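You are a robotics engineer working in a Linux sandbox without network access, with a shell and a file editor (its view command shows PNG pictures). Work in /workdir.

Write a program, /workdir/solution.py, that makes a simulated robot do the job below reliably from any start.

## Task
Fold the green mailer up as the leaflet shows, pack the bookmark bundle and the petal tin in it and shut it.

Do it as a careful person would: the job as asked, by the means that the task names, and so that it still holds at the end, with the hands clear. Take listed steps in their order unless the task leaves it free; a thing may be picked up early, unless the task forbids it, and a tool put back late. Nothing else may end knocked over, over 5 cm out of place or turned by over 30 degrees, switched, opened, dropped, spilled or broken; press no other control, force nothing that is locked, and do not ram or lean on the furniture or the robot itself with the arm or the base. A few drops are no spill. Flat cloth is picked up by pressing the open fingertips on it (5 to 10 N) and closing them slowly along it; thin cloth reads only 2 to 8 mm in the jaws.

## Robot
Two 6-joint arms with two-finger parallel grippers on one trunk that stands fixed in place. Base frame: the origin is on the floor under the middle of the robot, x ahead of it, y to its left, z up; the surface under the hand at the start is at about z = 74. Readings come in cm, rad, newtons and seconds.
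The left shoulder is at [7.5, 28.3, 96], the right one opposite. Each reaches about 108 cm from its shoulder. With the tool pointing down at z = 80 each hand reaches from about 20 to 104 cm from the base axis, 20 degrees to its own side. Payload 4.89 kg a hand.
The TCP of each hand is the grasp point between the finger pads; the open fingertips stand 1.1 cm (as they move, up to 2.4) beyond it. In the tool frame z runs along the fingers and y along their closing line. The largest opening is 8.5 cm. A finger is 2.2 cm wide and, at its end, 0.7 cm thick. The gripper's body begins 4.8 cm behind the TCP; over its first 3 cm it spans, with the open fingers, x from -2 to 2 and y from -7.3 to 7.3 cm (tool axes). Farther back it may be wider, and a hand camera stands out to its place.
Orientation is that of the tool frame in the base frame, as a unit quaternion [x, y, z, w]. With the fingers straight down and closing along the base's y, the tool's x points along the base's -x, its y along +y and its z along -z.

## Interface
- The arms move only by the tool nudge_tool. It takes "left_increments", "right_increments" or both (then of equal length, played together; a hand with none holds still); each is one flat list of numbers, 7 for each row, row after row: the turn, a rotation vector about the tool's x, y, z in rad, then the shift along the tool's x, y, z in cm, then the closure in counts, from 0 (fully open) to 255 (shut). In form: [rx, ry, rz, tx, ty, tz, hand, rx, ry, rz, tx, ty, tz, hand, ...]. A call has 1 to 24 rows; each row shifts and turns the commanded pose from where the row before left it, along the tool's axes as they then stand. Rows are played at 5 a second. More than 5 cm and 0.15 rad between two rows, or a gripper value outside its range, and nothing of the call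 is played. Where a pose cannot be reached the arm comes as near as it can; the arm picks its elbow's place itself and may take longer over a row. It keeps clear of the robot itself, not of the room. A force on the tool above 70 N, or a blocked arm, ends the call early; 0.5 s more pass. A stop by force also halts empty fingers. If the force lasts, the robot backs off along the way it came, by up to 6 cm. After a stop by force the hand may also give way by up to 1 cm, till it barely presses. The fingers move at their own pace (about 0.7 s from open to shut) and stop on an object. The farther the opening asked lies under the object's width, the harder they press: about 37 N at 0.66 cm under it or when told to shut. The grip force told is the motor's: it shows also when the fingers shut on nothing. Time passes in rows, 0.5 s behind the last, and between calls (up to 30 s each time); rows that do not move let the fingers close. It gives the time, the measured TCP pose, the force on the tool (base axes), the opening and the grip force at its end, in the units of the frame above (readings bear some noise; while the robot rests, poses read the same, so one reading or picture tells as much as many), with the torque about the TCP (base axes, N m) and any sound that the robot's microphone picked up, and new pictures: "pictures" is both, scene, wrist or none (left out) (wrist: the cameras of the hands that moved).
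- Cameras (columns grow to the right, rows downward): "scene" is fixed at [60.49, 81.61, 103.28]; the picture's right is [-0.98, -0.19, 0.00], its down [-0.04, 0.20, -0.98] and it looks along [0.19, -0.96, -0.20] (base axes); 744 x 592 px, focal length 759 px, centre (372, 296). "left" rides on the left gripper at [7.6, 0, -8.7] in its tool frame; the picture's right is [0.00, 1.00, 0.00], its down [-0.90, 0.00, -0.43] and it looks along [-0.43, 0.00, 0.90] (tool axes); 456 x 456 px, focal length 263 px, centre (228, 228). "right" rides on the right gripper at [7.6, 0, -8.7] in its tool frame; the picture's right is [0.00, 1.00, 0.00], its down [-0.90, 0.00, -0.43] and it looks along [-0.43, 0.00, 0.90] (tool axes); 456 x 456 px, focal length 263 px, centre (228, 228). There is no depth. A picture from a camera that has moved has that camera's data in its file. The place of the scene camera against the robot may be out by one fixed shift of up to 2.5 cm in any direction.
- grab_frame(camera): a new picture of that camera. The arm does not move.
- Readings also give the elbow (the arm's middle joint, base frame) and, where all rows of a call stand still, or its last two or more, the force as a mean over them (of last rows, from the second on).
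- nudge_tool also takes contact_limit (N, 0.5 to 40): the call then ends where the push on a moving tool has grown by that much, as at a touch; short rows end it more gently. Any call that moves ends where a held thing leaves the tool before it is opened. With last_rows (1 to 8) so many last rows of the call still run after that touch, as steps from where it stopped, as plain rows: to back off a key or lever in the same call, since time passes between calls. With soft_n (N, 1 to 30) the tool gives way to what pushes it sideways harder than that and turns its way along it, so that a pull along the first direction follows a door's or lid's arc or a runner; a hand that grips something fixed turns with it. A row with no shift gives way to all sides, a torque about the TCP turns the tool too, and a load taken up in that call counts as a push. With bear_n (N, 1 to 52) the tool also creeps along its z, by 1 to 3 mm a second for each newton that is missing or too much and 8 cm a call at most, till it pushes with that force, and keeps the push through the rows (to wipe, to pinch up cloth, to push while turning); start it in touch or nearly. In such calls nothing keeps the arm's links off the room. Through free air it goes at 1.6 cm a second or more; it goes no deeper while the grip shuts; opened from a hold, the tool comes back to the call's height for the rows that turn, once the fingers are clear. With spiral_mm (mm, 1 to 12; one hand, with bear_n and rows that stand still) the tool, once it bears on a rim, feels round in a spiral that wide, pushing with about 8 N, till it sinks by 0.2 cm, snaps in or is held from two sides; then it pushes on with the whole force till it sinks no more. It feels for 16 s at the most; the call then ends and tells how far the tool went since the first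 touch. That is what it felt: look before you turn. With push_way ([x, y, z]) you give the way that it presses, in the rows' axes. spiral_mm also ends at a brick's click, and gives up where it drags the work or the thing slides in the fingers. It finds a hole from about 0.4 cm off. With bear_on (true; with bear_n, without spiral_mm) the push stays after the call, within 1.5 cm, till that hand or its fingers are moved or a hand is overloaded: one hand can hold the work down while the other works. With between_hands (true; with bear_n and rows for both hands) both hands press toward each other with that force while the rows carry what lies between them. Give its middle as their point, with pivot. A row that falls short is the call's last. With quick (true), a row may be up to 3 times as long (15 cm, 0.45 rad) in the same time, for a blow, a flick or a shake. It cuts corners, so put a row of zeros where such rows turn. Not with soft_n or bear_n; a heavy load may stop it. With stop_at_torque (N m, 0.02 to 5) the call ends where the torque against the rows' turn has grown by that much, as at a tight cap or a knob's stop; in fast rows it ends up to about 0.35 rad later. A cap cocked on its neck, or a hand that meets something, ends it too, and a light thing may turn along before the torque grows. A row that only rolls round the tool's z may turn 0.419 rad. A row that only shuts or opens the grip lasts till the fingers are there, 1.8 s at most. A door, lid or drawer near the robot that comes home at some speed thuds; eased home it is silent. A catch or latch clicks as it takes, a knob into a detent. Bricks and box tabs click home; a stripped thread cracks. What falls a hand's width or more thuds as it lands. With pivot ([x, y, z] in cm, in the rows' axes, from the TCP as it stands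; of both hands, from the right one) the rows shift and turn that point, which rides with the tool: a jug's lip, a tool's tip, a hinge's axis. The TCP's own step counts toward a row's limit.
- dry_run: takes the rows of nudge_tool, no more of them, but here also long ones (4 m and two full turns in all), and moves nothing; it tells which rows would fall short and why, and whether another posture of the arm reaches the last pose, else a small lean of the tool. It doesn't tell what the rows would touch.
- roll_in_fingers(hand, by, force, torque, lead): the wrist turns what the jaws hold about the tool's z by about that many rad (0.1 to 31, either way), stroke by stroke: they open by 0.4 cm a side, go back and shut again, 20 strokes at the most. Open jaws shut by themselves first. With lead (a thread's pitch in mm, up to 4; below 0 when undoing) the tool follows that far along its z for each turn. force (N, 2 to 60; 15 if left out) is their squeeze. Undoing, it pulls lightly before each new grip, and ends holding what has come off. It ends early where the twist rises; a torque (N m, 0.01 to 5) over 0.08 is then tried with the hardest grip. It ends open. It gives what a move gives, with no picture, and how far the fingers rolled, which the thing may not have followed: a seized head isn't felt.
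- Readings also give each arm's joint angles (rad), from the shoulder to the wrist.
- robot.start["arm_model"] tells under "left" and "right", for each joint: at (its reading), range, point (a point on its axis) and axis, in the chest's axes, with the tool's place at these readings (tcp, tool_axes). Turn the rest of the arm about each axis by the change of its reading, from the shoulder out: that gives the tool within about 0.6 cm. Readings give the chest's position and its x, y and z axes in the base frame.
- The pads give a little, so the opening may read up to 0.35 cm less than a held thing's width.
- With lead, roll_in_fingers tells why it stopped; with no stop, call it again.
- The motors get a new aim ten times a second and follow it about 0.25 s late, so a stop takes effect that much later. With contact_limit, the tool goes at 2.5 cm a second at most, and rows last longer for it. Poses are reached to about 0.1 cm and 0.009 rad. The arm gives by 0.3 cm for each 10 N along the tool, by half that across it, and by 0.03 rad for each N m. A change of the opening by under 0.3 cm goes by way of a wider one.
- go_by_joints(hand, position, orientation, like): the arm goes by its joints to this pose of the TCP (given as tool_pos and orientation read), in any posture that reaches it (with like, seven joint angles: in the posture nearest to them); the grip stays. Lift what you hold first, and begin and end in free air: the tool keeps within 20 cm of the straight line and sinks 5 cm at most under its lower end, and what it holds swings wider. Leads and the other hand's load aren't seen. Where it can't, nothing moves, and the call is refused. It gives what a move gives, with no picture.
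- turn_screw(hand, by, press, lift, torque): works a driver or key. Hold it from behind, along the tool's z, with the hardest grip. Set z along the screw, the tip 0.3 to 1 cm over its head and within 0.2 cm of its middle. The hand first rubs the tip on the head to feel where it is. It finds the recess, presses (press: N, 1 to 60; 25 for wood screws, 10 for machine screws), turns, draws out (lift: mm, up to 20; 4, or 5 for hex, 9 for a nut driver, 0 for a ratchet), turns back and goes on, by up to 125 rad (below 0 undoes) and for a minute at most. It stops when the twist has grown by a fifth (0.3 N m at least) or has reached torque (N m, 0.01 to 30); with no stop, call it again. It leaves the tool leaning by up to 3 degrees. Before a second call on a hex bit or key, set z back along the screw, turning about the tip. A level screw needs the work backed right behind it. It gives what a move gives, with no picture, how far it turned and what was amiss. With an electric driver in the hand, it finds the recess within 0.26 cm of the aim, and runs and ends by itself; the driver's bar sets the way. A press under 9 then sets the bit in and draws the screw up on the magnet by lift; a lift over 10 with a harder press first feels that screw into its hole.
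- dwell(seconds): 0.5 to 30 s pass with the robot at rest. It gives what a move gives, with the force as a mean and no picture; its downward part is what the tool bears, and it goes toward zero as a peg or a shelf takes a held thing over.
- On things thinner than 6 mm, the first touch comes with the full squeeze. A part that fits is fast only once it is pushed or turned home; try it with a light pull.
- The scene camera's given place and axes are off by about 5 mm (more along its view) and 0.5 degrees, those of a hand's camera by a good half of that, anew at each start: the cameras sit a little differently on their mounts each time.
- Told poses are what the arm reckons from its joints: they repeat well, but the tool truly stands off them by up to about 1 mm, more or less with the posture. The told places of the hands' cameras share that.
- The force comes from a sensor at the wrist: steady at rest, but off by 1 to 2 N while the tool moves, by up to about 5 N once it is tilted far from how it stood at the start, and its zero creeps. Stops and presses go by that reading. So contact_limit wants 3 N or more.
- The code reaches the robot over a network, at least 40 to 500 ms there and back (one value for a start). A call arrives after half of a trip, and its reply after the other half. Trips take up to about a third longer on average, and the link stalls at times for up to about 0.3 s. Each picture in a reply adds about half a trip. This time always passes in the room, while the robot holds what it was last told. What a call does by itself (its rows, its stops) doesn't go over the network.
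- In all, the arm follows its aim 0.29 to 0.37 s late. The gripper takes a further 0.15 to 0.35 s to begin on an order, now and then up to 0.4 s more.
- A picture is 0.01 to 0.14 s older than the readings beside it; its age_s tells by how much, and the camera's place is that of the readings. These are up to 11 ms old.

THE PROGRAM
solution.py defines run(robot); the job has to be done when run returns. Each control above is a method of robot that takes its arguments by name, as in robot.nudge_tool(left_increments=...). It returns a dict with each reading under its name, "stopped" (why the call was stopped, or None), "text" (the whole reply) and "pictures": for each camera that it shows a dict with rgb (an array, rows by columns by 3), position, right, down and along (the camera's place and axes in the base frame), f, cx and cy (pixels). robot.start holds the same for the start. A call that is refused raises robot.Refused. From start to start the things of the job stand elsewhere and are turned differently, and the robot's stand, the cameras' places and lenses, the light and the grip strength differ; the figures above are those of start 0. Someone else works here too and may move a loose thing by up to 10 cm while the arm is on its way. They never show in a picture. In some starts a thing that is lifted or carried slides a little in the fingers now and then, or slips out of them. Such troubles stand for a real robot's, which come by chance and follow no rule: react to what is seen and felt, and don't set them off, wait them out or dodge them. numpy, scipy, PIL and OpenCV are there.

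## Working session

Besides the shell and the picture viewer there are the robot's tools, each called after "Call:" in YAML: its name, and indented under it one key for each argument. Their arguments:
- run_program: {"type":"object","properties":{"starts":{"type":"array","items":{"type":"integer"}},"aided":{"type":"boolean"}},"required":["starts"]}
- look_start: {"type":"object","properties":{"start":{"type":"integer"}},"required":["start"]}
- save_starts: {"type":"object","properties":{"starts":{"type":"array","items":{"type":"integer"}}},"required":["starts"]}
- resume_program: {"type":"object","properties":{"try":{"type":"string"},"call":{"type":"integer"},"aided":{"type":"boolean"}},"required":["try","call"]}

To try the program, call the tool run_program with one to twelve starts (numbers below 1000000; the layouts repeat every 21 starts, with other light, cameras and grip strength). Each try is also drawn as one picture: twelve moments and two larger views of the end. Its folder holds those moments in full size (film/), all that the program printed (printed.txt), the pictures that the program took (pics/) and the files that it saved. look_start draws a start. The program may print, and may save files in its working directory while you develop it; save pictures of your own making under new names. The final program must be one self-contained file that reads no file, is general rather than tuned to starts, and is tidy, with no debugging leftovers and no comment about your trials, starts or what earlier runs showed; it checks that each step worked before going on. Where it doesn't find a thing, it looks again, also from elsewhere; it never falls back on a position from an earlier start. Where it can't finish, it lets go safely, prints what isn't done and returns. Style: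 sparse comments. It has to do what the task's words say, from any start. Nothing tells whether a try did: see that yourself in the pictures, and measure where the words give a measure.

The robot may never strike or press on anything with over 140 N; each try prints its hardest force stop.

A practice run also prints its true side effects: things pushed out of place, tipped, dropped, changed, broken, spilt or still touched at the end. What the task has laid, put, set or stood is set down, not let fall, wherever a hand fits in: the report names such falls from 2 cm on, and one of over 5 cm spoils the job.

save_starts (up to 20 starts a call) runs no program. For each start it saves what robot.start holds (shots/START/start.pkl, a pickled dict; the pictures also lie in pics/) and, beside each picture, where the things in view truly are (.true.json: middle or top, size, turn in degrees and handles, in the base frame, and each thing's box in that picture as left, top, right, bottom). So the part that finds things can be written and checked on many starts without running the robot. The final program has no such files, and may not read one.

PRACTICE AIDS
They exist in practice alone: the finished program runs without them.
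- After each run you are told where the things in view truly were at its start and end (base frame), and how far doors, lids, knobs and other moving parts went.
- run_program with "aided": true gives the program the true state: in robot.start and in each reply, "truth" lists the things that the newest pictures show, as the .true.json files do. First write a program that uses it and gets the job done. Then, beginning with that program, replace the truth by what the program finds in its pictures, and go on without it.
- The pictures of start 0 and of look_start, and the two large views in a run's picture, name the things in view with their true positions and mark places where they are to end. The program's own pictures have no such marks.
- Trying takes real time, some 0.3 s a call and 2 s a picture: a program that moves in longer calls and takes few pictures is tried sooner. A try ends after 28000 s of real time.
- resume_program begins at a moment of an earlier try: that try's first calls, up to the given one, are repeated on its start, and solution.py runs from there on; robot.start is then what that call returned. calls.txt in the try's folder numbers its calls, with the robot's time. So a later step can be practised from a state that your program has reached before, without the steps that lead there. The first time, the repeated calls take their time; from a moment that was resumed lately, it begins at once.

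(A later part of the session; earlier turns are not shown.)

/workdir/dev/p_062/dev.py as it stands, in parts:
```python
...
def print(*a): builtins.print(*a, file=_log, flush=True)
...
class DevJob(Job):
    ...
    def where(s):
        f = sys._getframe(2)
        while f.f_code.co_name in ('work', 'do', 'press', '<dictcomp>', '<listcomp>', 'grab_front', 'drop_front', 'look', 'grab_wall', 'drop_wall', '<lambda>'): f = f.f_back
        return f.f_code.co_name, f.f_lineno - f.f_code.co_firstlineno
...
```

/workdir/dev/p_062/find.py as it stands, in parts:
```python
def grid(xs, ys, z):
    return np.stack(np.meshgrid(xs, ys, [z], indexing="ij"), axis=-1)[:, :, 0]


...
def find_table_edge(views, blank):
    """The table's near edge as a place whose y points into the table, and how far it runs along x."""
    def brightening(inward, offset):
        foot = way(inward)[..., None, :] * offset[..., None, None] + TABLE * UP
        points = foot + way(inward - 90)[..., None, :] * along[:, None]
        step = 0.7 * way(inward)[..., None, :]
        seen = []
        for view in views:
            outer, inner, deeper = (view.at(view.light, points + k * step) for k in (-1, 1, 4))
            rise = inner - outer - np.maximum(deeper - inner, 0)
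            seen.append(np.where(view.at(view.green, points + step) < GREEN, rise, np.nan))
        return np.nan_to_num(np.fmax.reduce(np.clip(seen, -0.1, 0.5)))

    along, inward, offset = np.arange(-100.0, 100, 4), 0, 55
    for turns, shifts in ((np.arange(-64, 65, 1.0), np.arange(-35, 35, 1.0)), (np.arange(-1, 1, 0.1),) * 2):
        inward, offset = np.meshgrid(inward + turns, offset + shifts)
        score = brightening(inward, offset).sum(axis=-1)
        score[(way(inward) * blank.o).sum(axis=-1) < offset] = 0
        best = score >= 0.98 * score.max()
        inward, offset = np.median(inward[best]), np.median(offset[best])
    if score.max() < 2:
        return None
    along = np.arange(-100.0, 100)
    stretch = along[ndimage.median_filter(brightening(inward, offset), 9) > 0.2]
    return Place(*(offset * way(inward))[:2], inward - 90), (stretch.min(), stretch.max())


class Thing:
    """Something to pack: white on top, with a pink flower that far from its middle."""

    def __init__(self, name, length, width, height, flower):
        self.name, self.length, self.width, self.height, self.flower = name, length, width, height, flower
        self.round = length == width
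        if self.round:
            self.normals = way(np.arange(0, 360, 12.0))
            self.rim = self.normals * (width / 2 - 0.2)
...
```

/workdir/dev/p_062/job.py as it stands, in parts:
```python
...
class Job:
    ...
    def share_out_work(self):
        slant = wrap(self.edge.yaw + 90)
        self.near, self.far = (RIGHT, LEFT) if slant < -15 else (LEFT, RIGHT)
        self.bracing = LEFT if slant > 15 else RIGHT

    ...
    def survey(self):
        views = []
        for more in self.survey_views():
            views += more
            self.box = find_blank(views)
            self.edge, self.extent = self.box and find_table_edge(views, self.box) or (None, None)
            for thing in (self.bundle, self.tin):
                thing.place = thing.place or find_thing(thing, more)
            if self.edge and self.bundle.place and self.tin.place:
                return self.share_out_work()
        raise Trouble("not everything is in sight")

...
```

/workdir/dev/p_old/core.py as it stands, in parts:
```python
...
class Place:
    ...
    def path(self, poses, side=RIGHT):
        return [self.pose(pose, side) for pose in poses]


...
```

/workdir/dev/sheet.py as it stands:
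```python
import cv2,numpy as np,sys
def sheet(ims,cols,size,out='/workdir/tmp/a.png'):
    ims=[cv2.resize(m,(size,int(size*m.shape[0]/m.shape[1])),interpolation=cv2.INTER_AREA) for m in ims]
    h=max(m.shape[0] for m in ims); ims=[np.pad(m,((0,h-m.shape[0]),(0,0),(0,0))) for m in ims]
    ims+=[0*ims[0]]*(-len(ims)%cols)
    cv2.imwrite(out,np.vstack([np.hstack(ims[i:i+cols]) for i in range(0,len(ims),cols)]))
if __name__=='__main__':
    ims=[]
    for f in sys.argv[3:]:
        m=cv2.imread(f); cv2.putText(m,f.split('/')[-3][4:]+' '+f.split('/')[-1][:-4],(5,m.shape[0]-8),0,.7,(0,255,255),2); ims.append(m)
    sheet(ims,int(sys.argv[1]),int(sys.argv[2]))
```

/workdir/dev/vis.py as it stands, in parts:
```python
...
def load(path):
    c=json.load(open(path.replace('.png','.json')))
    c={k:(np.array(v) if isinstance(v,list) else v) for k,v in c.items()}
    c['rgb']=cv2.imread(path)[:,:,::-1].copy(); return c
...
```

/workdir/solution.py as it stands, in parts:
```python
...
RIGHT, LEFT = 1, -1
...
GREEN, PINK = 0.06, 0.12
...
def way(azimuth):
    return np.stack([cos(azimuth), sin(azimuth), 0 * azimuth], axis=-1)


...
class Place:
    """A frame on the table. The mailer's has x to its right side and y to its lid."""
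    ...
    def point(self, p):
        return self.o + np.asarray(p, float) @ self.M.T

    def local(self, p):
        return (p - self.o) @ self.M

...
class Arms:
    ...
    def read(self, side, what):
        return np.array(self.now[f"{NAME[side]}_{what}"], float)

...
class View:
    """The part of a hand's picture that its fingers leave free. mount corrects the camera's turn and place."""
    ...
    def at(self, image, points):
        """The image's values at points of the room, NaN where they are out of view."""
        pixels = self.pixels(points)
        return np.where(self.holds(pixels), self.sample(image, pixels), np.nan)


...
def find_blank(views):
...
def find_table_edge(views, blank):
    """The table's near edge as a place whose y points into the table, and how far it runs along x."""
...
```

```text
truly, parts that move: green mailer left inner wall turns from 90 (shut) to 0 (open) degrees: 0 at the start, 0 to 109.2 on the way, 89.7 at the end; green mailer left front ear turns from 90 (shut) to 0 (open) degrees: -0 at the start, -1.6 to 160.7 on the way, 89.4 at the end; green mailer left wall top turns from 90 (shut) to 0 (open) degrees: 0 at the start, 0 to 97.7 on the way, 89.6 at the end; green mailer left outer wall turns from 90 (shut) to 0 (open) degrees: -0 at the start, -0.1 to 90.5 on the way, 89.5 at the end; green mailer front wall turns from 90 (shut) to 0 (open) degrees: 0 at the start, 0 to 135.2 on the way, 84.9 at the end; green mailer left back ear turns from 90 (shut) to 0 (open) degrees: 0 at the start, -2.5 to 161.1 on the way, 89.4 at the end; green mailer left lid wing turns from 90 (shut) to 0 (open) degrees: 0 at the start, 0 to 169.5 on the way, 89.6 at the end; green mailer back wall turns from 90 (shut) to 0 (open)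 degrees: -0 at the start, -0.1 to 136.2 on the way, 84.6 at the end

start 219: the program ran to its end; ended at 664 s after 257 calls; force stops 0; side effects: none; picture: runs/062_start219/film.png
truly, at the start (base frame, cm): green mailer middle [77.0, 7.1, 74.1], turned -64.0 degrees; bookmark bundle middle [69.4, 30.5, 74.8], turned 18.0 degrees; green mailer inside top [77.4, 7.3, 74.3], turned -64.0 degrees; petal tin middle [76.3, -25.9, 74.9], turned 119.0 degrees; green mailer left inner wall middle [68.7, 23.8, 74.1], turned to 0.0 degrees (shut 90.0, open 0.0); green mailer right front ear middle [74.5, -6.9, 74.1], turned to -0.0 degrees (shut 90.0, open 0.0); green mailer left wall top middle [70.2, 21.0, 74.1], turned to 0.0 degrees (shut 90.0, open 0.0); green mailer front wall middle [69.4, 3.3, 74.1], turned to 0.0 degrees (shut 90.0, open 0.0); green mailer left outer wall middle [71.6, 18.1, 74.1], turned to -0.0 degrees (shut 90.0, open 0.0); green mailer left back ear middle [79.5, 21.1, 74.1], turned to 0.0 degrees (shut 90.0, open 0.0); green mailer left front ear middle [64.4, 13.7, 74.1], turned to -0.0 degrees (shut 90.0, open 0.0); green mailer right outer wall middle [82.4, -3.9, 74.1], turned to -0.0 degrees (shut 90.0, open 0.0); green mailer right wall top middle [83.9, -6.8, 74.1], turned to 0.0 degrees (shut 90.0, open 0.0); green mailer right inner wall middle [85.3, -9.6, 74.1], turned to 0.0 degrees (shut 90.0, open 0.0); green mailer left lid wing middle [87.7, 23.9, 74.1], turned to 0.0 degrees (shut 90.0, open 0.0); green mailer back wall middle [84.7, 10.9, 74.1], turned to -0.0 degrees (shut 90.0, open 0.0)
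truly, at the end (base frame, cm): green mailer middle [69.0, 5.9, 74.1], turned -88.0 degrees; green mailer lid middle [69.6, 5.9, 80.0], turned to 94.1 degrees (shut 90.0, open 0.0); green mailer tuck flap middle [63.9, 5.7, 77.4], turned to 84.3 degrees (shut 90.0, open 0.0); green mailer right wall top middle [69.3, -3.1, 80.0], turned to 88.0 degrees (shut 90.0, open 0.0); green mailer left wall top middle [68.7, 14.9, 80.0], turned to 88.9 degrees (shut 90.0, open 0.0); green mailer front wall middle [63.2, 5.7, 77.0], turned to 85.2 degrees (shut 90.0, open 0.0); green mailer right lid wing middle [69.8, -2.3, 77.8], turned to 89.0 degrees (shut 90.0, open 0.0); green mailer left lid wing middle [69.2, 14.2, 77.8], turned to 89.2 degrees (shut 90.0, open 0.0); green mailer right front ear middle [66.0, -3.2, 77.1], turned to 89.4 degrees (shut 90.0, open 0.0); green mailer left front ear middle [65.3, 14.8, 77.1], turned to 89.4 degrees (shut 90.0, open 0.0); green mailer right inner wall middle [69.3, -2.7, 77.1], turned to 91.3 degrees (shut 90.0, open 0.0); green mailer left inner wall middle [68.7, 14.6, 77.1], turned to 90.4 degrees (shut 90.0, open 0.0); green mailer back wall middle [74.9, 6.1, 77.1], turned to 85.6 degrees (shut 90.0, open 0.0); green mailer right outer wall middle [69.4, -3.4, 77.1], turned to 89.5 degrees (shut 90.0, open 0.0); green mailer left outer wall middle [68.7, 15.3, 77.1], turned to 89.5 degrees (shut 90.0, open 0.0)
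truly, parts that move: green mailer left inner wall turns from 90 (shut) to 0 (open) degrees: 0 at the start, 0 to 109.2 on the way, 90.4 at the end; green mailer right front ear turns from 90 (shut) to 0 (open) degrees: -0 at the start, -4.6 to 163 on the way, 89.4 at the end; green mailer left wall top turns from 90 (shut) to 0 (open) degrees: 0 at the start, 0 to 93.1 on the way, 88.9 at the end; green mailer front wall turns from 90 (shut) to 0 (open) degrees: 0 at the start, 0 to 137 on the way, 85.2 at the end; green mailer left outer wall turns from 90 (shut) to 0 (open) degrees: -0 at the start, -0 to 90.3 on the way, 89.5 at the end; green mailer left back ear turns from 90 (shut) to 0 (open) degrees: 0 at the start, -3.4 to 162.2 on the way, 89.5 at the end; green mailer left front ear turns from 90 (shut) to 0 (open) degrees: -0 at the start, -4.6 to 161.9 on the way, 89.4 at the end; green mailer right outer wall turns from 90 (shut) to 0 (open) degrees: -0 at the start, -0 to 90.4 on the way, 89.5 at the end

start 222: the program ran to its end; ended at 694 s after 258 calls; force stops 0; side effects: none; picture: runs/062_start222/film.png
truly, at the start (base frame, cm): green mailer middle [84.5, -5.1, 74.1], turned 123.0 degrees; bookmark bundle middle [81.2, 28.7, 74.8], turned -153.0 degrees; green mailer inside top [84.1, -5.3, 74.3], turned 123.0 degrees; petal tin middle [79.5, -47.3, 74.9], turned -95.0 degrees; green mailer right inner wall middle [74.2, 10.5, 74.1], turned to 0.0 degrees (shut 90.0, open 0.0); green mailer right wall top middle [75.9, 7.8, 74.1], turned to 0.0 degrees (shut 90.0, open 0.0); green mailer left lid wing middle [75.9, -23.1, 74.1], turned to 0.0 degrees (shut 90.0, open 0.0); green mailer right front ear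 middle [85.2, 9.1, 74.1], turned to -0.0 degrees (shut 90.0, open 0.0); green mailer right outer wall middle [77.7, 5.1, 74.1], turned to -0.0 degrees (shut 90.0, open 0.0); green mailer tuck flap middle [63.6, -18.8, 74.1], turned to -0.0 degrees (shut 90.0, open 0.0); green mailer left back ear middle [83.8, -19.3, 74.1], turned to 0.0 degrees (shut 90.0, open 0.0); green mailer lid middle [70.3, -14.4, 74.1], turned to -0.0 degrees (shut 90.0, open 0.0); green mailer right back ear middle [71.1, -0.1, 74.1], turned to 0.0 degrees (shut 90.0, open 0.0); green mailer back wall middle [77.3, -9.8, 74.1], turned to -0.0 degrees (shut 90.0, open 0.0); green mailer left inner wall middle [94.7, -20.7, 74.1], turned to 0.0 degrees (shut 90.0, open 0.0); green mailer left wall top middle [93.0, -18.0, 74.1], turned to 0.0 degrees (shut 90.0, open 0.0)
truly, at the end (base frame, cm): green mailer middle [74.9, 6.6, 74.1], turned -87.0 degrees; green mailer lid middle [75.5, 6.6, 80.0], turned to 94.2 degrees (shut 90.0, open 0.0); green mailer tuck flap middle [69.8, 6.3, 77.5], turned to 84.1 degrees (shut 90.0, open 0.0); green mailer left wall top middle [74.4, 15.6, 79.9], turned to 91.5 degrees (shut 90.0, open 0.0); green mailer right wall top middle [75.4, -2.4, 80.0], turned to 90.2 degrees (shut 90.0, open 0.0); green mailer front wall middle [69.0, 6.2, 77.0], turned to 85.6 degrees (shut 90.0, open 0.0); green mailer left lid wing middle [74.9, 14.8, 77.9], turned to 88.8 degrees (shut 90.0, open 0.0); green mailer right lid wing middle [75.9, -1.6, 77.9], turned to 88.8 degrees (shut 90.0, open 0.0); green mailer left front ear middle [71.0, 15.4, 77.1], turned to 89.4 degrees (shut 90.0, open 0.0); green mailer right front ear middle [72.1, -2.6, 77.1], turned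 to 89.4 degrees (shut 90.0, open 0.0); green mailer left inner wall middle [74.4, 15.2, 77.1], turned to 87.8 degrees (shut 90.0, open 0.0); green mailer right inner wall middle [75.4, -2.1, 77.1], turned to 89.1 degrees (shut 90.0, open 0.0); green mailer back wall middle [80.8, 6.9, 77.1], turned to 85.2 degrees (shut 90.0, open 0.0); green mailer left outer wall middle [74.4, 15.9, 77.1], turned to 89.5 degrees (shut 90.0, open 0.0); green mailer right outer wall middle [75.5, -2.8, 77.1], turned to 89.5 degrees (shut 90.0, open 0.0)
truly, parts that move: green mailer right inner wall turns from 90 (shut) to 0 (open) degrees: 0 at the start, -0.1 to 108.8 on the way, 89.1 at the end; green mailer right wall top turns from 90 (shut) to 0 (open) degrees: 0 at the start, -0.1 to 98.2 on the way, 90.2 at the end; green mailer left lid wing turns from 90 (shut) to 0 (open) degrees: 0 at the start, 0 to 167.4 on the way, 88.8 at the end; green mailer right front ear turns from 90 (shut) to 0 (open) degrees: -0 at the start, -3.1 to 164.4 on the way, 89.4 at the end; green mailer right outer wall turns from 90 (shut) to 0 (open) degrees: -0 at the start, -0 to 90.4 on the way, 89.5 at the end; green mailer tuck flap turns from 90 (shut) to 0 (open) degrees: -0 at the start, -0 to 105.8 on the way, 84.1 at the end; green mailer left back ear turns from 90 (shut) to 0 (open) degrees: 0 at the start, -2.4 to 163.1 on the way, 89.5 at the end; green mailer lid turns from 90 (shut) to 0 (open) degrees: -0 at the start, -5.2 to 94.2 on the way, 94.2 at the end

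start 226: the program ran to its end; ended at 108 s after 59 calls; force stops 0; side effects: none; picture: runs/062_start226/film.png
truly, at the start (base frame, cm): green mailer middle [79.9, -8.3, 74.1], turned 151.0 degrees; bookmark bundle middle [90.5, 26.9, 74.8], turned 2.0 degrees; green mailer inside top [79.7, -8.6, 74.3], turned 151.0 degrees; petal tin middle [102.5, -30.6, 74.9], turned 178.0 degrees; green mailer tuck flap middle [67.8, -30.1, 74.1], turned to -0.0 degrees (shut 90.0, open 0.0); green mailer lid middle [71.7, -23.1, 74.1], turned to -0.0 degrees (shut 90.0, open 0.0); green mailer left lid wing middle [80.7, -28.2, 74.1], turned to 0.0 degrees (shut 90.0, open 0.0); green mailer right lid wing middle [62.6, -18.2, 74.1], turned to 0.0 degrees (shut 90.0, open 0.0); green mailer back wall middle [75.8, -15.8, 74.1], turned to -0.0 degrees (shut 90.0, open 0.0); green mailer left back ear middle [85.9, -21.2, 74.1], turned to 0.0 degrees (shut 90.0, open 0.0); green mailer right back ear middle [65.8, -10.1, 74.1], turned to 0.0 degrees (shut 90.0, open 0.0); green mailer left outer wall middle [90.6, -14.2, 74.1], turned to -0.0 degrees (shut 90.0, open 0.0); green mailer right outer wall middle [69.2, -2.3, 74.1], turned to -0.0 degrees (shut 90.0, open 0.0); green mailer left wall top middle [93.5, -15.7, 74.1], turned to 0.0 degrees (shut 90.0, open 0.0); green mailer right wall top middle [66.3, -0.8, 74.1], turned to -0.0 degrees (shut 90.0, open 0.0); green mailer left inner wall middle [96.3, -17.3, 74.1], turned to 0.0 degrees (shut 90.0, open 0.0)
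truly, at the end (base frame, cm): green mailer middle [79.9, -8.3, 74.1], turned 151.0 degrees; bookmark bundle middle [87.7, 24.3, 74.8], turned 2.0 degrees; green mailer inside top [79.7, -8.6, 74.3], turned 151.0 degrees; petal tin middle [102.5, -30.6, 74.9], turned 178.0 degrees; green mailer right front ear middle [73.9, 4.7, 74.1], turned to -0.0 degrees (shut 90.0, open 0.0); green mailer front wall middle [84.0, -0.8, 74.1], turned to 0.0 degrees (shut 90.0, open 0.0); green mailer tuck flap middle [67.8, -30.1, 74.1], turned to -0.0 degrees (shut 90.0, open 0.0); green mailer right lid wing middle [62.6, -18.2, 74.1], turned to 0.0 degrees (shut 90.0, open 0.0); green mailer left front ear middle [94.0, -6.4, 74.1], turned to -0.0 degrees (shut 90.0, open 0.0); green mailer lid middle [71.7, -23.1, 74.1], turned to -0.0 degrees (shut 90.0, open 0.0); green mailer right outer wall middle [69.2, -2.3, 74.1], turned to -0.0 degrees (shut 90.0, open 0.0); green mailer right wall top middle [66.3, -0.8, 74.1], turned to -0.0 degrees (shut 90.0, open 0.0); green mailer right back ear middle [65.8, -10.1, 74.1], turned to 0.0 degrees (shut 90.0, open 0.0); green mailer right inner wall middle [63.6, 0.8, 74.1], turned to -0.0 degrees (shut 90.0, open 0.0)
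truly, parts that move: green mailer tuck flap turns from 90 (shut) to 0 (open) degrees: -0 at the start, -0 to -0 on the way, -0 at the end; green mailer lid turns from 90 (shut) to 0 (open) degrees: -0 at the start, -0 to -0 on the way, -0 at the end; green mailer left lid wing turns from 90 (shut) to 0 (open) degrees: 0 at the start, 0 to 0 on the way, 0 at the end; green mailer right lid wing turns from 90 (shut) to 0 (open) degrees: 0 at the start, 0 to 0 on the way, 0 at the end; green mailer back wall turns from 90 (shut) to 0 (open) degrees: -0 at the start, -0 to -0 on the way, -0 at the end; green mailer left back ear turns from 90 (shut) to 0 (open) degrees: 0 at the start, 0 to 0 on the way, 0 at the end; green mailer right back ear turns from 90 (shut) to 0 (open) degrees: 0 at the start, 0 to 0 on the way, 0 at the end; green mailer left outer wall turns from 90 (shut) to 0 (open) degrees: -0 at the start, -0 to -0 on the way, -0 at the end
Gave up: no room for the bookmark bundle. Not done: make room for folding; bring the mailer to the table's edge; raise the front wall; raise the back wall; turn the ears in; roll the side walls over the ears; pack the bookmark bundle; pack the petal tin; fold the lid's wings and tuck flap; shut the lid.

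start 230: the program ran to its end; ended at 784 s after 240 calls; force stops 0; side effects: none; picture: runs/062_start230/film.png
truly, at the start (base frame, cm): green mailer middle [77.3, -6.6, 74.1], turned -49.0 degrees; bookmark bundle middle [82.7, 24.0, 74.8], turned 104.0 degrees; green mailer inside top [77.6, -6.3, 74.3], turned -49.0 degrees; petal tin middle [68.8, -42.7, 74.9], turned 23.0 degrees; green mailer left inner wall middle [64.9, 7.5, 74.1], turned to 0.0 degrees (shut 90.0, open 0.0); green mailer left wall top middle [67.0, 5.1, 74.1], turned to 0.0 degrees (shut 90.0, open 0.0); green mailer left back ear middle [76.0, 7.6, 74.1], turned to 0.0 degrees (shut 90.0, open 0.0); green mailer left outer wall middle [69.2, 2.6, 74.1], turned to -0.0 degrees (shut 90.0, open 0.0); green mailer left lid wing middle [83.3, 12.4, 74.1], turned to 0.0 degrees (shut 90.0, open 0.0); green mailer left front ear middle [63.4, -3.5, 74.1], turned to -0.0 degrees (shut 90.0, open 0.0); green mailer back wall middle [83.7, -0.9, 74.1], turned to -0.0 degrees (shut 90.0, open 0.0); green mailer right front ear middle [78.5, -20.8, 74.1], turned to -0.0 degrees (shut 90.0, open 0.0); green mailer lid middle [90.0, 4.6, 74.1], turned to -0.0 degrees (shut 90.0, open 0.0); green mailer tuck flap middle [96.0, 9.9, 74.1], turned to -0.0 degrees (shut 90.0, open 0.0); green mailer front wall middle [70.8, -12.2, 74.1], turned to 0.0 degrees (shut 90.0, open 0.0)
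truly, at the end (base frame, cm): green mailer middle [68.7, 6.3, 74.1], turned -91.0 degrees; green mailer lid middle [69.1, 6.3, 80.0], turned to 92.5 degrees (shut 90.0, open 0.0); green mailer tuck flap middle [63.5, 6.4, 77.4], turned to 86.3 degrees (shut 90.0, open 0.0); green mailer right wall top middle [68.6, -2.7, 79.9], turned to 90.7 degrees (shut 90.0, open 0.0); green mailer left wall top middle [68.8, 15.4, 79.9], turned to 92.9 degrees (shut 90.0, open 0.0); green mailer front wall middle [62.9, 6.4, 77.0], turned to 86.3 degrees (shut 90.0, open 0.0); green mailer right lid wing middle [69.0, -1.9, 77.8], turned to 90.0 degrees (shut 90.0, open 0.0); green mailer left lid wing middle [69.1, 14.6, 77.8], turned to 89.5 degrees (shut 90.0, open 0.0); green mailer right front ear middle [65.3, -2.6, 77.1], turned to 89.5 degrees (shut 90.0, open 0.0); green mailer left front ear middle [65.5, 15.4, 77.1], turned to 89.5 degrees (shut 90.0, open 0.0); green mailer right inner wall middle [68.6, -2.3, 77.1], turned to 88.6 degrees (shut 90.0, open 0.0); green mailer left inner wall middle [68.8, 15.0, 77.1], turned to 86.4 degrees (shut 90.0, open 0.0); green mailer back wall middle [74.5, 6.3, 77.1], turned to 87.4 degrees (shut 90.0, open 0.0); green mailer right outer wall middle [68.6, -3.0, 77.1], turned to 89.5 degrees (shut 90.0, open 0.0); green mailer left outer wall middle [68.8, 15.7, 77.1], turned to 89.5 degrees (shut 90.0, open 0.0)
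truly, parts that move: green mailer left inner wall turns from 90 (shut) to 0 (open) degrees: 0 at the start, 0 to 109 on the way, 86.4 at the end; green mailer left wall top turns from 90 (shut) to 0 (open) degrees: 0 at the start, 0 to 98.6 on the way, 92.9 at the end; green mailer left back ear turns from 90 (shut) to 0 (open) degrees: 0 at the start, -1.6 to 163.7 on the way, 89.5 at the end; green mailer left outer wall turns from 90 (shut) to 0 (open) degrees: -0 at the start, -0 to 90.3 on the way, 89.5 at the end; green mailer left lid wing turns from 90 (shut) to 0 (open) degrees: 0 at the start, 0 to 169.2 on the way, 89.5 at the end; green mailer left front ear turns from 90 (shut) to 0 (open) degrees: -0 at the start, -1.9 to 165.3 on the way, 89.5 at the end; green mailer back wall turns from 90 (shut) to 0 (open) degrees: -0 at the start, -0 to 135.5 on the way, 87.4 at the end; green mailer right front ear turns from 90 (shut) to 0 (open) degrees: -0 at the start, -1.9 to 161.5 on the way, 89.5 at the end
```

View /workdir/runs/062_start226/film.png

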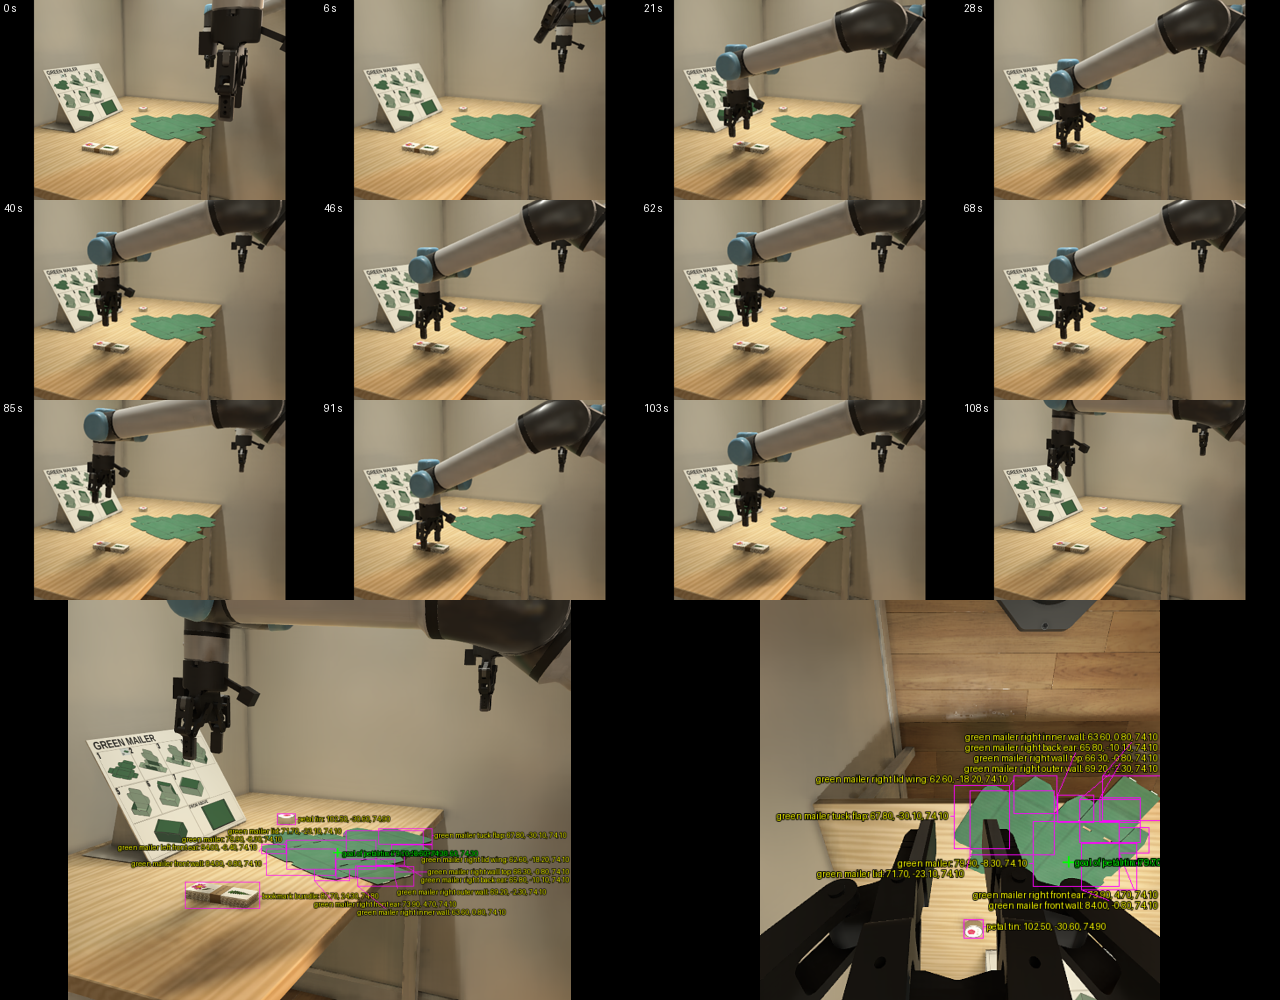

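```bash
cd /workdir; ls runs/062_start226/pics | grep png | tr '\n' ' '; cat runs/062_start226/pics/002_right.json | head -c 700; echo; grep -v 'nudge_tool$\|grab_frame$' runs/062_start213/calls.txt | head; cat runs/062_start213/printed.txt | head; ls dev; ls dev/tmp 2>/dev/null; ls tmp | head -50
```

```text
000_left.png 000_right.png 000_scene.png 002_right.png 003_left.png 007_left.png 016_left.png 028_left.png 031_left.png 043_left.png 046_left.png 058_left.png 061_left.png 073_left.png {"position": [36.69, -32.09, 117.92], "right": [0.0005, 1.0, -0.0021], "down": [0.5402, 0.0014, 0.8415], "along": [0.8415, -0.0016, -0.5402], "f": 263.1, "cx": 228.0, "cy": 228.0, "age_s": 0.047}
base0.py
lab.py
last
logs
mk
mock.py
ops0_proven.py
p
p_041
p_044
p_050
p_059
p_060
p_061
p_062
p_old
sheet.py
vis.py
a.png
ck_B.json
ck_BOX.json
ck_C.json
ck_E1.json
ck_E2.json
ck_F.json
ck_S1.json
ck_S2.json
ck_SHUT.json
ck_SQ.json
ck_T.json
ck_TK.json
ck_W.json
ck_ears.json
ck_pin.json
ck_up-1.json
ck_up1.json
e.py
log.txt
m1
m1.txt
m2
m2.txt
m_0.1_32.txt
m_0.1_45.txt
m_0_18.txt
m_0_32.txt
mos.py
moves_astride.py
q.py
scenes.png
t.py
t1.py
t2.py
t3.py
t4.py
t5.py
top.py
x.py
x2.py
```

```bash
cd /workdir; cat > tmp/q.py <<'E'
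import sys, json, glob; sys.path.insert(0,'/workdir')
from solution import *
from PIL import Image
def pic(f):
    d=json.load(open(f[:-4]+'.json')); d['rgb']=np.array(Image.open(f).convert('RGB')); return d
for run in sys.argv[1:]:
    fs=[f for f in sorted(glob.glob(run+'/pics/*.png')) if '/000_' not in f][:2]
    views=[View(pic(f),np.zeros(6)) for f in fs]
    box=find_blank(views)
    if not box: print(run,'no blank'); continue
    edge,extent=find_table_edge(views,box)
    print(run, box.o[:2].round(1), round(box.yaw), edge.o[:2].round(1), round(edge.yaw,1), extent)
E
python3 tmp/q.py runs/062_*; python3 dev/sheet.py 2 600 runs/062_start226/pics/00[23]_*.png
```

```text
runs/062_start210 [78.2  5.1] -138 [59.5 -0.1] -90.1 (np.float64(-59.0), np.float64(58.0))
runs/062_start211 [85.9  2.2] 129 [59.4 -0.3] -90.3 (np.float64(-60.0), np.float64(58.0))
runs/062_start212 [81.6 -5.8] 145 [64.8 -0.7] -90.6 (np.float64(-61.0), np.float64(57.0))
runs/062_start213 [ 80.3 -22.5] 22 [59.4  0.7] -89.3 (np.float64(-48.0), np.float64(69.0))
runs/062_start215 [69.9  6.2] -74 [59.6 -0.1] -90.1 (np.float64(-60.0), np.float64(58.0))
runs/062_start217 [ 68.2 -41.2] -98 [ 41.7 -42.8] -135.8 (np.float64(-71.0), np.float64(-12.0))
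runs/062_start219 [77.1  7.1] -64 [59.6 -0.4] -90.4 (np.float64(-45.0), np.float64(57.0))
runs/062_start222 [84.2 -5.1] 124 [64.6  0.7] -89.4 (np.float64(-49.0), np.float64(69.0))
runs/062_start226 [78.9 -8.3] 151 [64.   0.1] -89.9 (np.float64(-34.0), np.float64(64.0))
runs/062_start230 [77.6 -6.9] -49 [59.7  0.5] -89.6 (np.float64(-49.0), np.float64(69.0))
```

View /workdir/tmp/a.png

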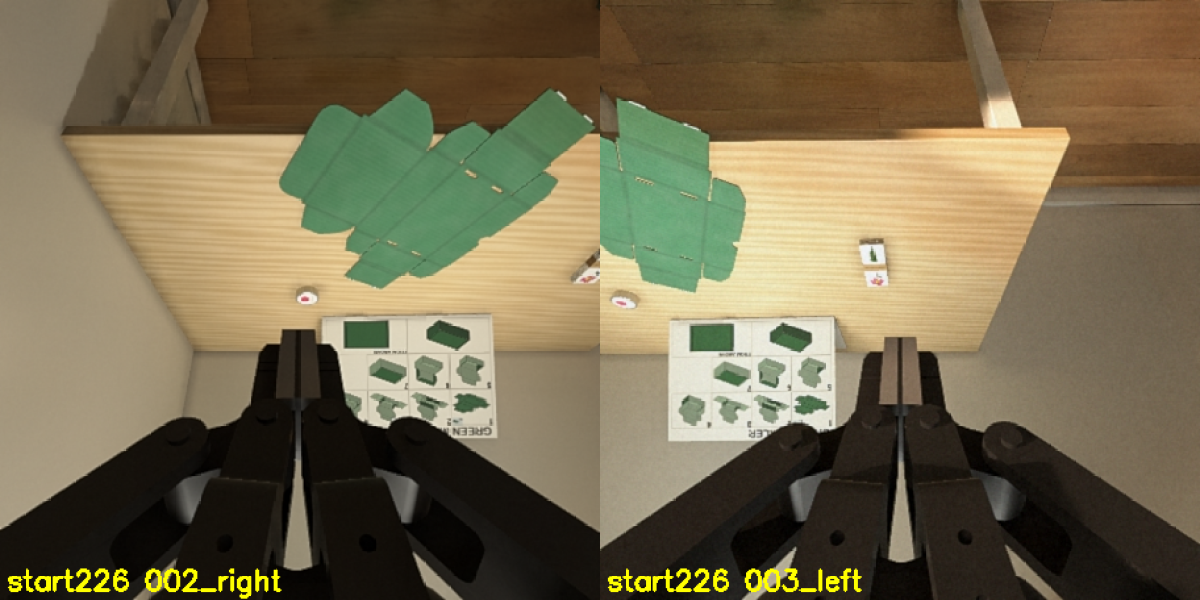

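```bash
cd /workdir/dev; python3 - <<'E'
p='p/find.py'; s=open(p).read()
old=s[s.index("    if score.max() < 2:\n"):s.index("class Thing:")]
new='''    return Place(*(offset * way(inward))[:2], inward - 90) if score.max() > 2 else None


def find_table_end(views, edge, blank, side):
    """Where along its edge the light table top ends, on that side of the blank."""
    xs = edge.local(blank.o)[0] + side * np.arange(10, 120.0)
    inner, outer = (edge.point(grid(xs + k * side, np.arange(2, 32), 0)) for k in (-0.8, 0.8))
    falls = [np.where(view.at(view.green, outer) < GREEN, view.at(view.light, inner) - view.at(view.light, outer), 0)
             for view in views]
    return xs[np.nan_to_num(np.clip(falls, -0.1, 0.25)).sum(axis=2).max(axis=0).argmax()]


'''
s=s.replace(old,new).replace('''"""The table's near edge as a place whose y points into the table, and how far it runs along x."""''','''"""The table's near edge, as a place whose y points into the table."""''')
open(p,'w').write(s)
E
./mk final; cd ..; cat > tmp/q.py <<'E'
import sys, json, glob; sys.path.insert(0,'/workdir')
from solution import *
from PIL import Image
from multiprocessing import Pool
def pic(f):
    d=json.load(open(f[:-4]+'.json')); d['rgb']=np.array(Image.open(f).convert('RGB')); return d
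def one(run):
    fs=[f for f in sorted(glob.glob(run+'/pics/*.png')) if '/000_' not in f][:2]
    if [f.split('/')[-1] for f in fs]!=['002_right.png','003_left.png']: return ''
    views=[View(pic(f),np.zeros(6)) for f in fs]
    if abs(views[0].position[2]-117.9)>1: return ''
    box=find_blank(views)
    if not box: return run+' no blank'
    edge=find_table_edge(views,box)
    if not edge: return run+' no edge'
    out=[]
    for side in (LEFT,RIGHT):
        xs = edge.local(box.o)[0] + side * np.arange(10, 120.0)
        inner, outer = (edge.point(grid(xs + k * side, np.arange(2, 32), 0)) for k in (-0.8, 0.8))
        falls = [np.where(view.at(view.green, outer) < GREEN, view.at(view.light, inner) - view.at(view.light, outer), 0) for view in views]
        sc=np.nan_to_num(np.clip(falls, -0.1, 0.25)).sum(axis=2).max(axis=0); i=sc.argmax()
        rest=np.where(abs(np.arange(len(sc))-i)>3,sc,0)
        out.append('%4.0f %.1f/%.1f'%(find_table_end(views,edge,box,side),sc[i],rest.max()))
    return 'L%02d %s e%.0f %.0f  %s'%(int(run.split('start')[1])%21,run[5:].replace('start',''),edge.o[0],edge.yaw,' '.join(out))
with Pool(4) as p: print('\n'.join(sorted(filter(None,p.map(one,sys.argv[1:])))))
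E
python3 tmp/q.py runs/04[4-8]_* runs/05[01]_* runs/06*
```

```text
L00 044_21 e60 -90   -60 7.5/1.1   59 5.7/0.9
L00 050_42 e59 -91   -62 7.5/1.8   57 4.6/1.1
L00 051_63 e59 -90   -60 6.5/1.7   58 4.7/0.7
L00 060_105 e59 -90   -60 7.5/1.5   59 4.4/1.0
L00 061_126 e59 -90   -60 7.5/1.4   58 4.1/1.0
L00 062_210 e59 -90   -59 7.5/1.4   59 4.5/0.7
L01 048_43 e59 -90   -60 7.5/1.3   59 5.0/0.6
L01 062_211 e59 -90   -60 7.5/1.0   57 4.5/0.6
L02 044_23 e64 -90   -60 7.5/0.9   58 4.5/0.8
L02 045_23 e64 -90   -60 7.5/0.9   58 4.5/0.8
L02 046_44 e64 -90   -60 7.5/0.4   58 4.3/1.0
L02 060_107 e64 -90   -60 7.5/0.4   60 4.6/1.2
L02 062_212 e65 -91   -61 7.5/0.9   58 4.8/1.2
L03 044_24 e59 -90   -50 7.5/0.7   69 4.5/1.3
L03 046_45 e60 -90   -49 7.5/0.8   69 5.2/1.1
L03 050_66 e59 -90   -49 7.5/0.8   69 5.2/1.3
L03 062_213 e59 -89   -49 7.5/0.9   69 4.8/1.4
L04 050_25 e60 -90   -60 7.5/1.2   59 5.2/0.6
L04 051_46 e59 -89   -58 7.2/1.0   61 4.4/0.5
L04 060_109 e60 -89   -59 7.5/1.1   60 5.4/0.7
L04 061_130 e60 -90   -59 6.7/1.0   59 3.4/0.5
L05 044_26 e60 -90   -60 7.5/1.0   58 3.9/0.9
L05 046_47 e60 -90   -60 7.5/0.9   59 4.0/0.9
L05 060_110 e59 -90   -60 7.5/0.9   59 4.8/0.8
L05 061_131 e59 -90   -60 7.5/1.1   58 4.9/0.8
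L05 062_215 e60 -90   -60 7.5/0.6   59 4.2/0.7
L06 044_27 e60 -89   -59 7.5/1.5   60 4.6/1.2
L06 050_48 e60 -90   -60 7.5/1.8   58 4.1/1.0
L07 048_49 e42 -135   -71 7.5/1.3    5 0.2/0.1
L07 051_70 e42 -135   -70 7.5/1.3    4 0.1/0.0
L07 051_91 e42 -135   -70 7.3/1.6    3 0.3/0.1
L07 060_112 e43 -135   -69 7.1/1.7    4 0.1/0.0
L07 061_133 e42 -136   -70 7.5/1.2    4 0.1/0.0
L07 062_217 e42 -136   -71 7.5/1.4    4 0.1/0.0
L08 044_29 e60 -89   -48 7.5/1.6   70 5.4/1.0
L08 046_50 e59 -90   -49 7.5/1.1   69 4.5/0.7
L08 060_113 e60 -90   -50 7.5/1.0   69 4.9/1.0
L08 061_134 e59 -89   -49 7.5/1.3   69 5.0/1.3
L09 050_30 e60 -90   -59 7.5/1.4   60 5.2/0.8
L09 062_219 e60 -90   -61 4.6/1.7   57 4.2/0.7
L10 046_52 e64 -90   -54 7.5/1.1   64 4.1/1.2
L11 050_32 e59 -90   -59 7.5/0.6   59 4.7/0.6
L12 046_54 e64 -89   -49 6.8/1.2   69 4.8/1.4
L12 050_33 e65 -90   -49 7.5/1.3   70 3.8/1.3
L12 062_222 e65 -89   -49 7.5/1.4   69 3.9/1.3
L13 048_55 e59 -90   -49 6.6/3.2   69 4.6/1.3
L13 051_76 e60 -89   -49 7.5/3.2   71 4.7/1.2
L13 060_118 e59 -90   -49 7.5/3.0   69 4.6/1.0
L13 061_139 e59 -90   -49 7.5/2.5   69 4.6/0.9
L14 048_56 e59 -89   -59 7.5/0.5   60 4.9/0.7
L15 060_120 e60 -90   -50 7.5/0.6   69 4.7/0.5
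L16 045_37 e65 -90   -54 7.5/1.9   64 3.9/0.6
L16 050_58 e64 -89   -54 7.5/1.9   64 4.4/0.3
L16 062_226 e64 -90   -55 7.5/2.0   63 3.9/0.5
L17 048_59 e60 -89   -58 7.5/0.8   60 5.6/0.6
L18 050_39 e60 -89   -59 7.5/1.0   60 4.4/0.8
L19 050_40 e60 -90   -60 7.1/1.2   59 3.3/0.6
L20 048_62 e59 -90   -49 7.5/1.5   69 4.8/1.0
L20 062_230 e60 -90   -48 7.5/1.9   70 4.5/1.3
```

```bash
cd /workdir/dev; python3 - <<'E'
p='p/find.py'; s=open(p).read()
old=s[s.index("def find_table_end("):s.index("class Thing:")]
new='''def find_table_end(views, edge, blank, side):
    """Where along its edge the light table top ends on that side of the blank, or else passes out of view."""
    xs = edge.local(blank.o)[0] + side * np.arange(120.0)
    inner, outer = (edge.point(grid(xs + k * side, np.arange(2, 32), 0)) for k in (-0.8, 0.8))
    falls = [(view.at(view.light, inner) - view.at(view.light, outer)) * (view.at(view.green, outer) < GREEN)
             for view in views]
    score = np.nansum(np.clip(falls, -0.1, 0.25), axis=2).max(axis=0)
    in_view = np.isfinite(falls).mean(axis=2).max(axis=0) > 0.6
    return xs[score.argmax()] if score.max() > 2.2 else xs[in_view.argmin() - 1]


'''
s=s.replace(old,new)
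open(p,'w').write(s)
p='p/job.py'; s=open(p).read()
old='''            self.edge, self.extent = self.box and find_table_edge(views, self.box) or (None, None)
'''
s=s.replace(old,'''            self.edge = self.box and find_table_edge(views, self.box)
''')
s=s.replace('''self.tin.place:
                return self.share_out_work()''','''self.tin.place:
                self.extent = [find_table_end(views, self.edge, self.box, side) for side in (LEFT, RIGHT)]
                return self.share_out_work()''')
open(p,'w').write(s)
E
./mk final; cd ..; python3 - <<'E'
s=open('tmp/q.py').read()
i=s.index("        xs = edge.local"); j=s.index("    return 'L%02d")
s=s[:i]+"        out.append('%.0f'%find_table_end(views,edge,box,side))\n"+s[j:]
s=s.replace("""'L%02d %s e%.0f %.0f  %s'%(int(run.split('start')[1])%21,run[5:].replace('start',''),edge.o[0],edge.yaw,' '.join(out))""","""'L%02d %s'%(int(run.split('start')[1])%21,'/'.join(out))""").replace("'\\n'.join","', '.join")
open('tmp/q.py','w').write(s)
E
python3 tmp/q.py runs/04[4-8]_* runs/05[01]_* runs/06*
```

```text
L00 -59/59, L00 -60/58, L00 -60/58, L00 -60/59, L00 -60/59, L00 -62/57, L01 -60/57, L01 -60/59, L02 -60/58, L02 -60/58, L02 -60/58, L02 -60/60, L02 -61/58, L03 -49/69, L03 -49/69, L03 -49/69, L03 -50/69, L04 -58/61, L04 -59/59, L04 -59/60, L04 -60/59, L05 -60/58, L05 -60/58, L05 -60/59, L05 -60/59, L05 -60/59, L06 -59/60, L06 -60/58, L07 -69/2, L07 -70/-0, L07 -70/1, L07 -70/1, L07 -71/-0, L07 -71/1, L08 -48/70, L08 -49/69, L08 -49/69, L08 -50/69, L09 -59/60, L09 -61/57, L10 -54/64, L11 -59/59, L12 -49/69, L12 -49/69, L12 -49/70, L13 -49/69, L13 -49/69, L13 -49/69, L13 -49/71, L14 -59/60, L15 -50/69, L16 -54/64, L16 -54/64, L16 -55/63, L17 -58/60, L18 -59/60, L19 -60/59, L20 -48/70, L20 -49/69
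```

```bash
cd /workdir; cat > tmp/q2.py <<'E'
import sys, json, glob; sys.path.insert(0,'/workdir')
from solution import *
from PIL import Image
def pic(f):
    d=json.load(open(f[:-4]+'.json')); d['rgb']=np.array(Image.open(f).convert('RGB')); return d
for run in sys.argv[1:]:
    fs=[f for f in sorted(glob.glob(run+'/pics/*.png')) if '/000_' not in f][:8]
    out=[]
    for n in (2,4,6,8):
        views=[View(pic(f),np.zeros(6)) for f in fs[:n]]
        box=find_blank(views); edge=find_table_edge(views,box)
        out.append('%.0f %.0f/%.0f'%(edge.yaw,*[find_table_end(views,edge,box,s) for s in (LEFT,RIGHT)]))
    print(run,out,[f.split('/')[-1][:3] for f in fs])
E
python3 tmp/q2.py runs/048_start49 runs/051_start70 runs/051_start91 runs/060_start112 runs/061_start133 runs/062_start217; grep -h 'DONE 0' runs/0{48,50,51,60,61}*/log.txt | cut -d' ' -f1 | sort | uniq -c;  python3 dev/sheet.py 4 400 $(ls runs/062_start217/pics/*.png | grep -v /000_ | head -8)
```

```text
runs/048_start49 ['-135 -71/1', '-135 -72/0', '-135 -72/2', '-135 -71/49'] ['002', '003', '006', '007', '010', '011', '014', '015']
runs/051_start70 ['-135 -70/1', '-135 -70/1', '-135 -70/3', '-135 -70/49'] ['002', '003', '006', '007', '010', '011', '014', '015']
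runs/051_start91 ['-135 -70/1', '-135 -70/1', '-135 -70/3', '-135 -70/48'] ['002', '003', '006', '007', '010', '011', '014', '015']
runs/060_start112 ['-135 -69/2', '-135 -70/1', '-135 -70/3', '-135 -70/49'] ['002', '003', '006', '007', '010', '011', '013', '014']
runs/061_start133 ['-136 -70/-0', '-136 -70/1', '-135 -70/3', '-135 -69/49'] ['002', '003', '006', '007', '010', '011', '014', '015']
runs/062_start217 ['-136 -71/-0', '-136 -71/-0', '-136 -71/2', '-135 -71/48'] ['002', '003', '006', '007', '010', '011', '014', '015']
      5 #12
     27 #3
      3 #6
```

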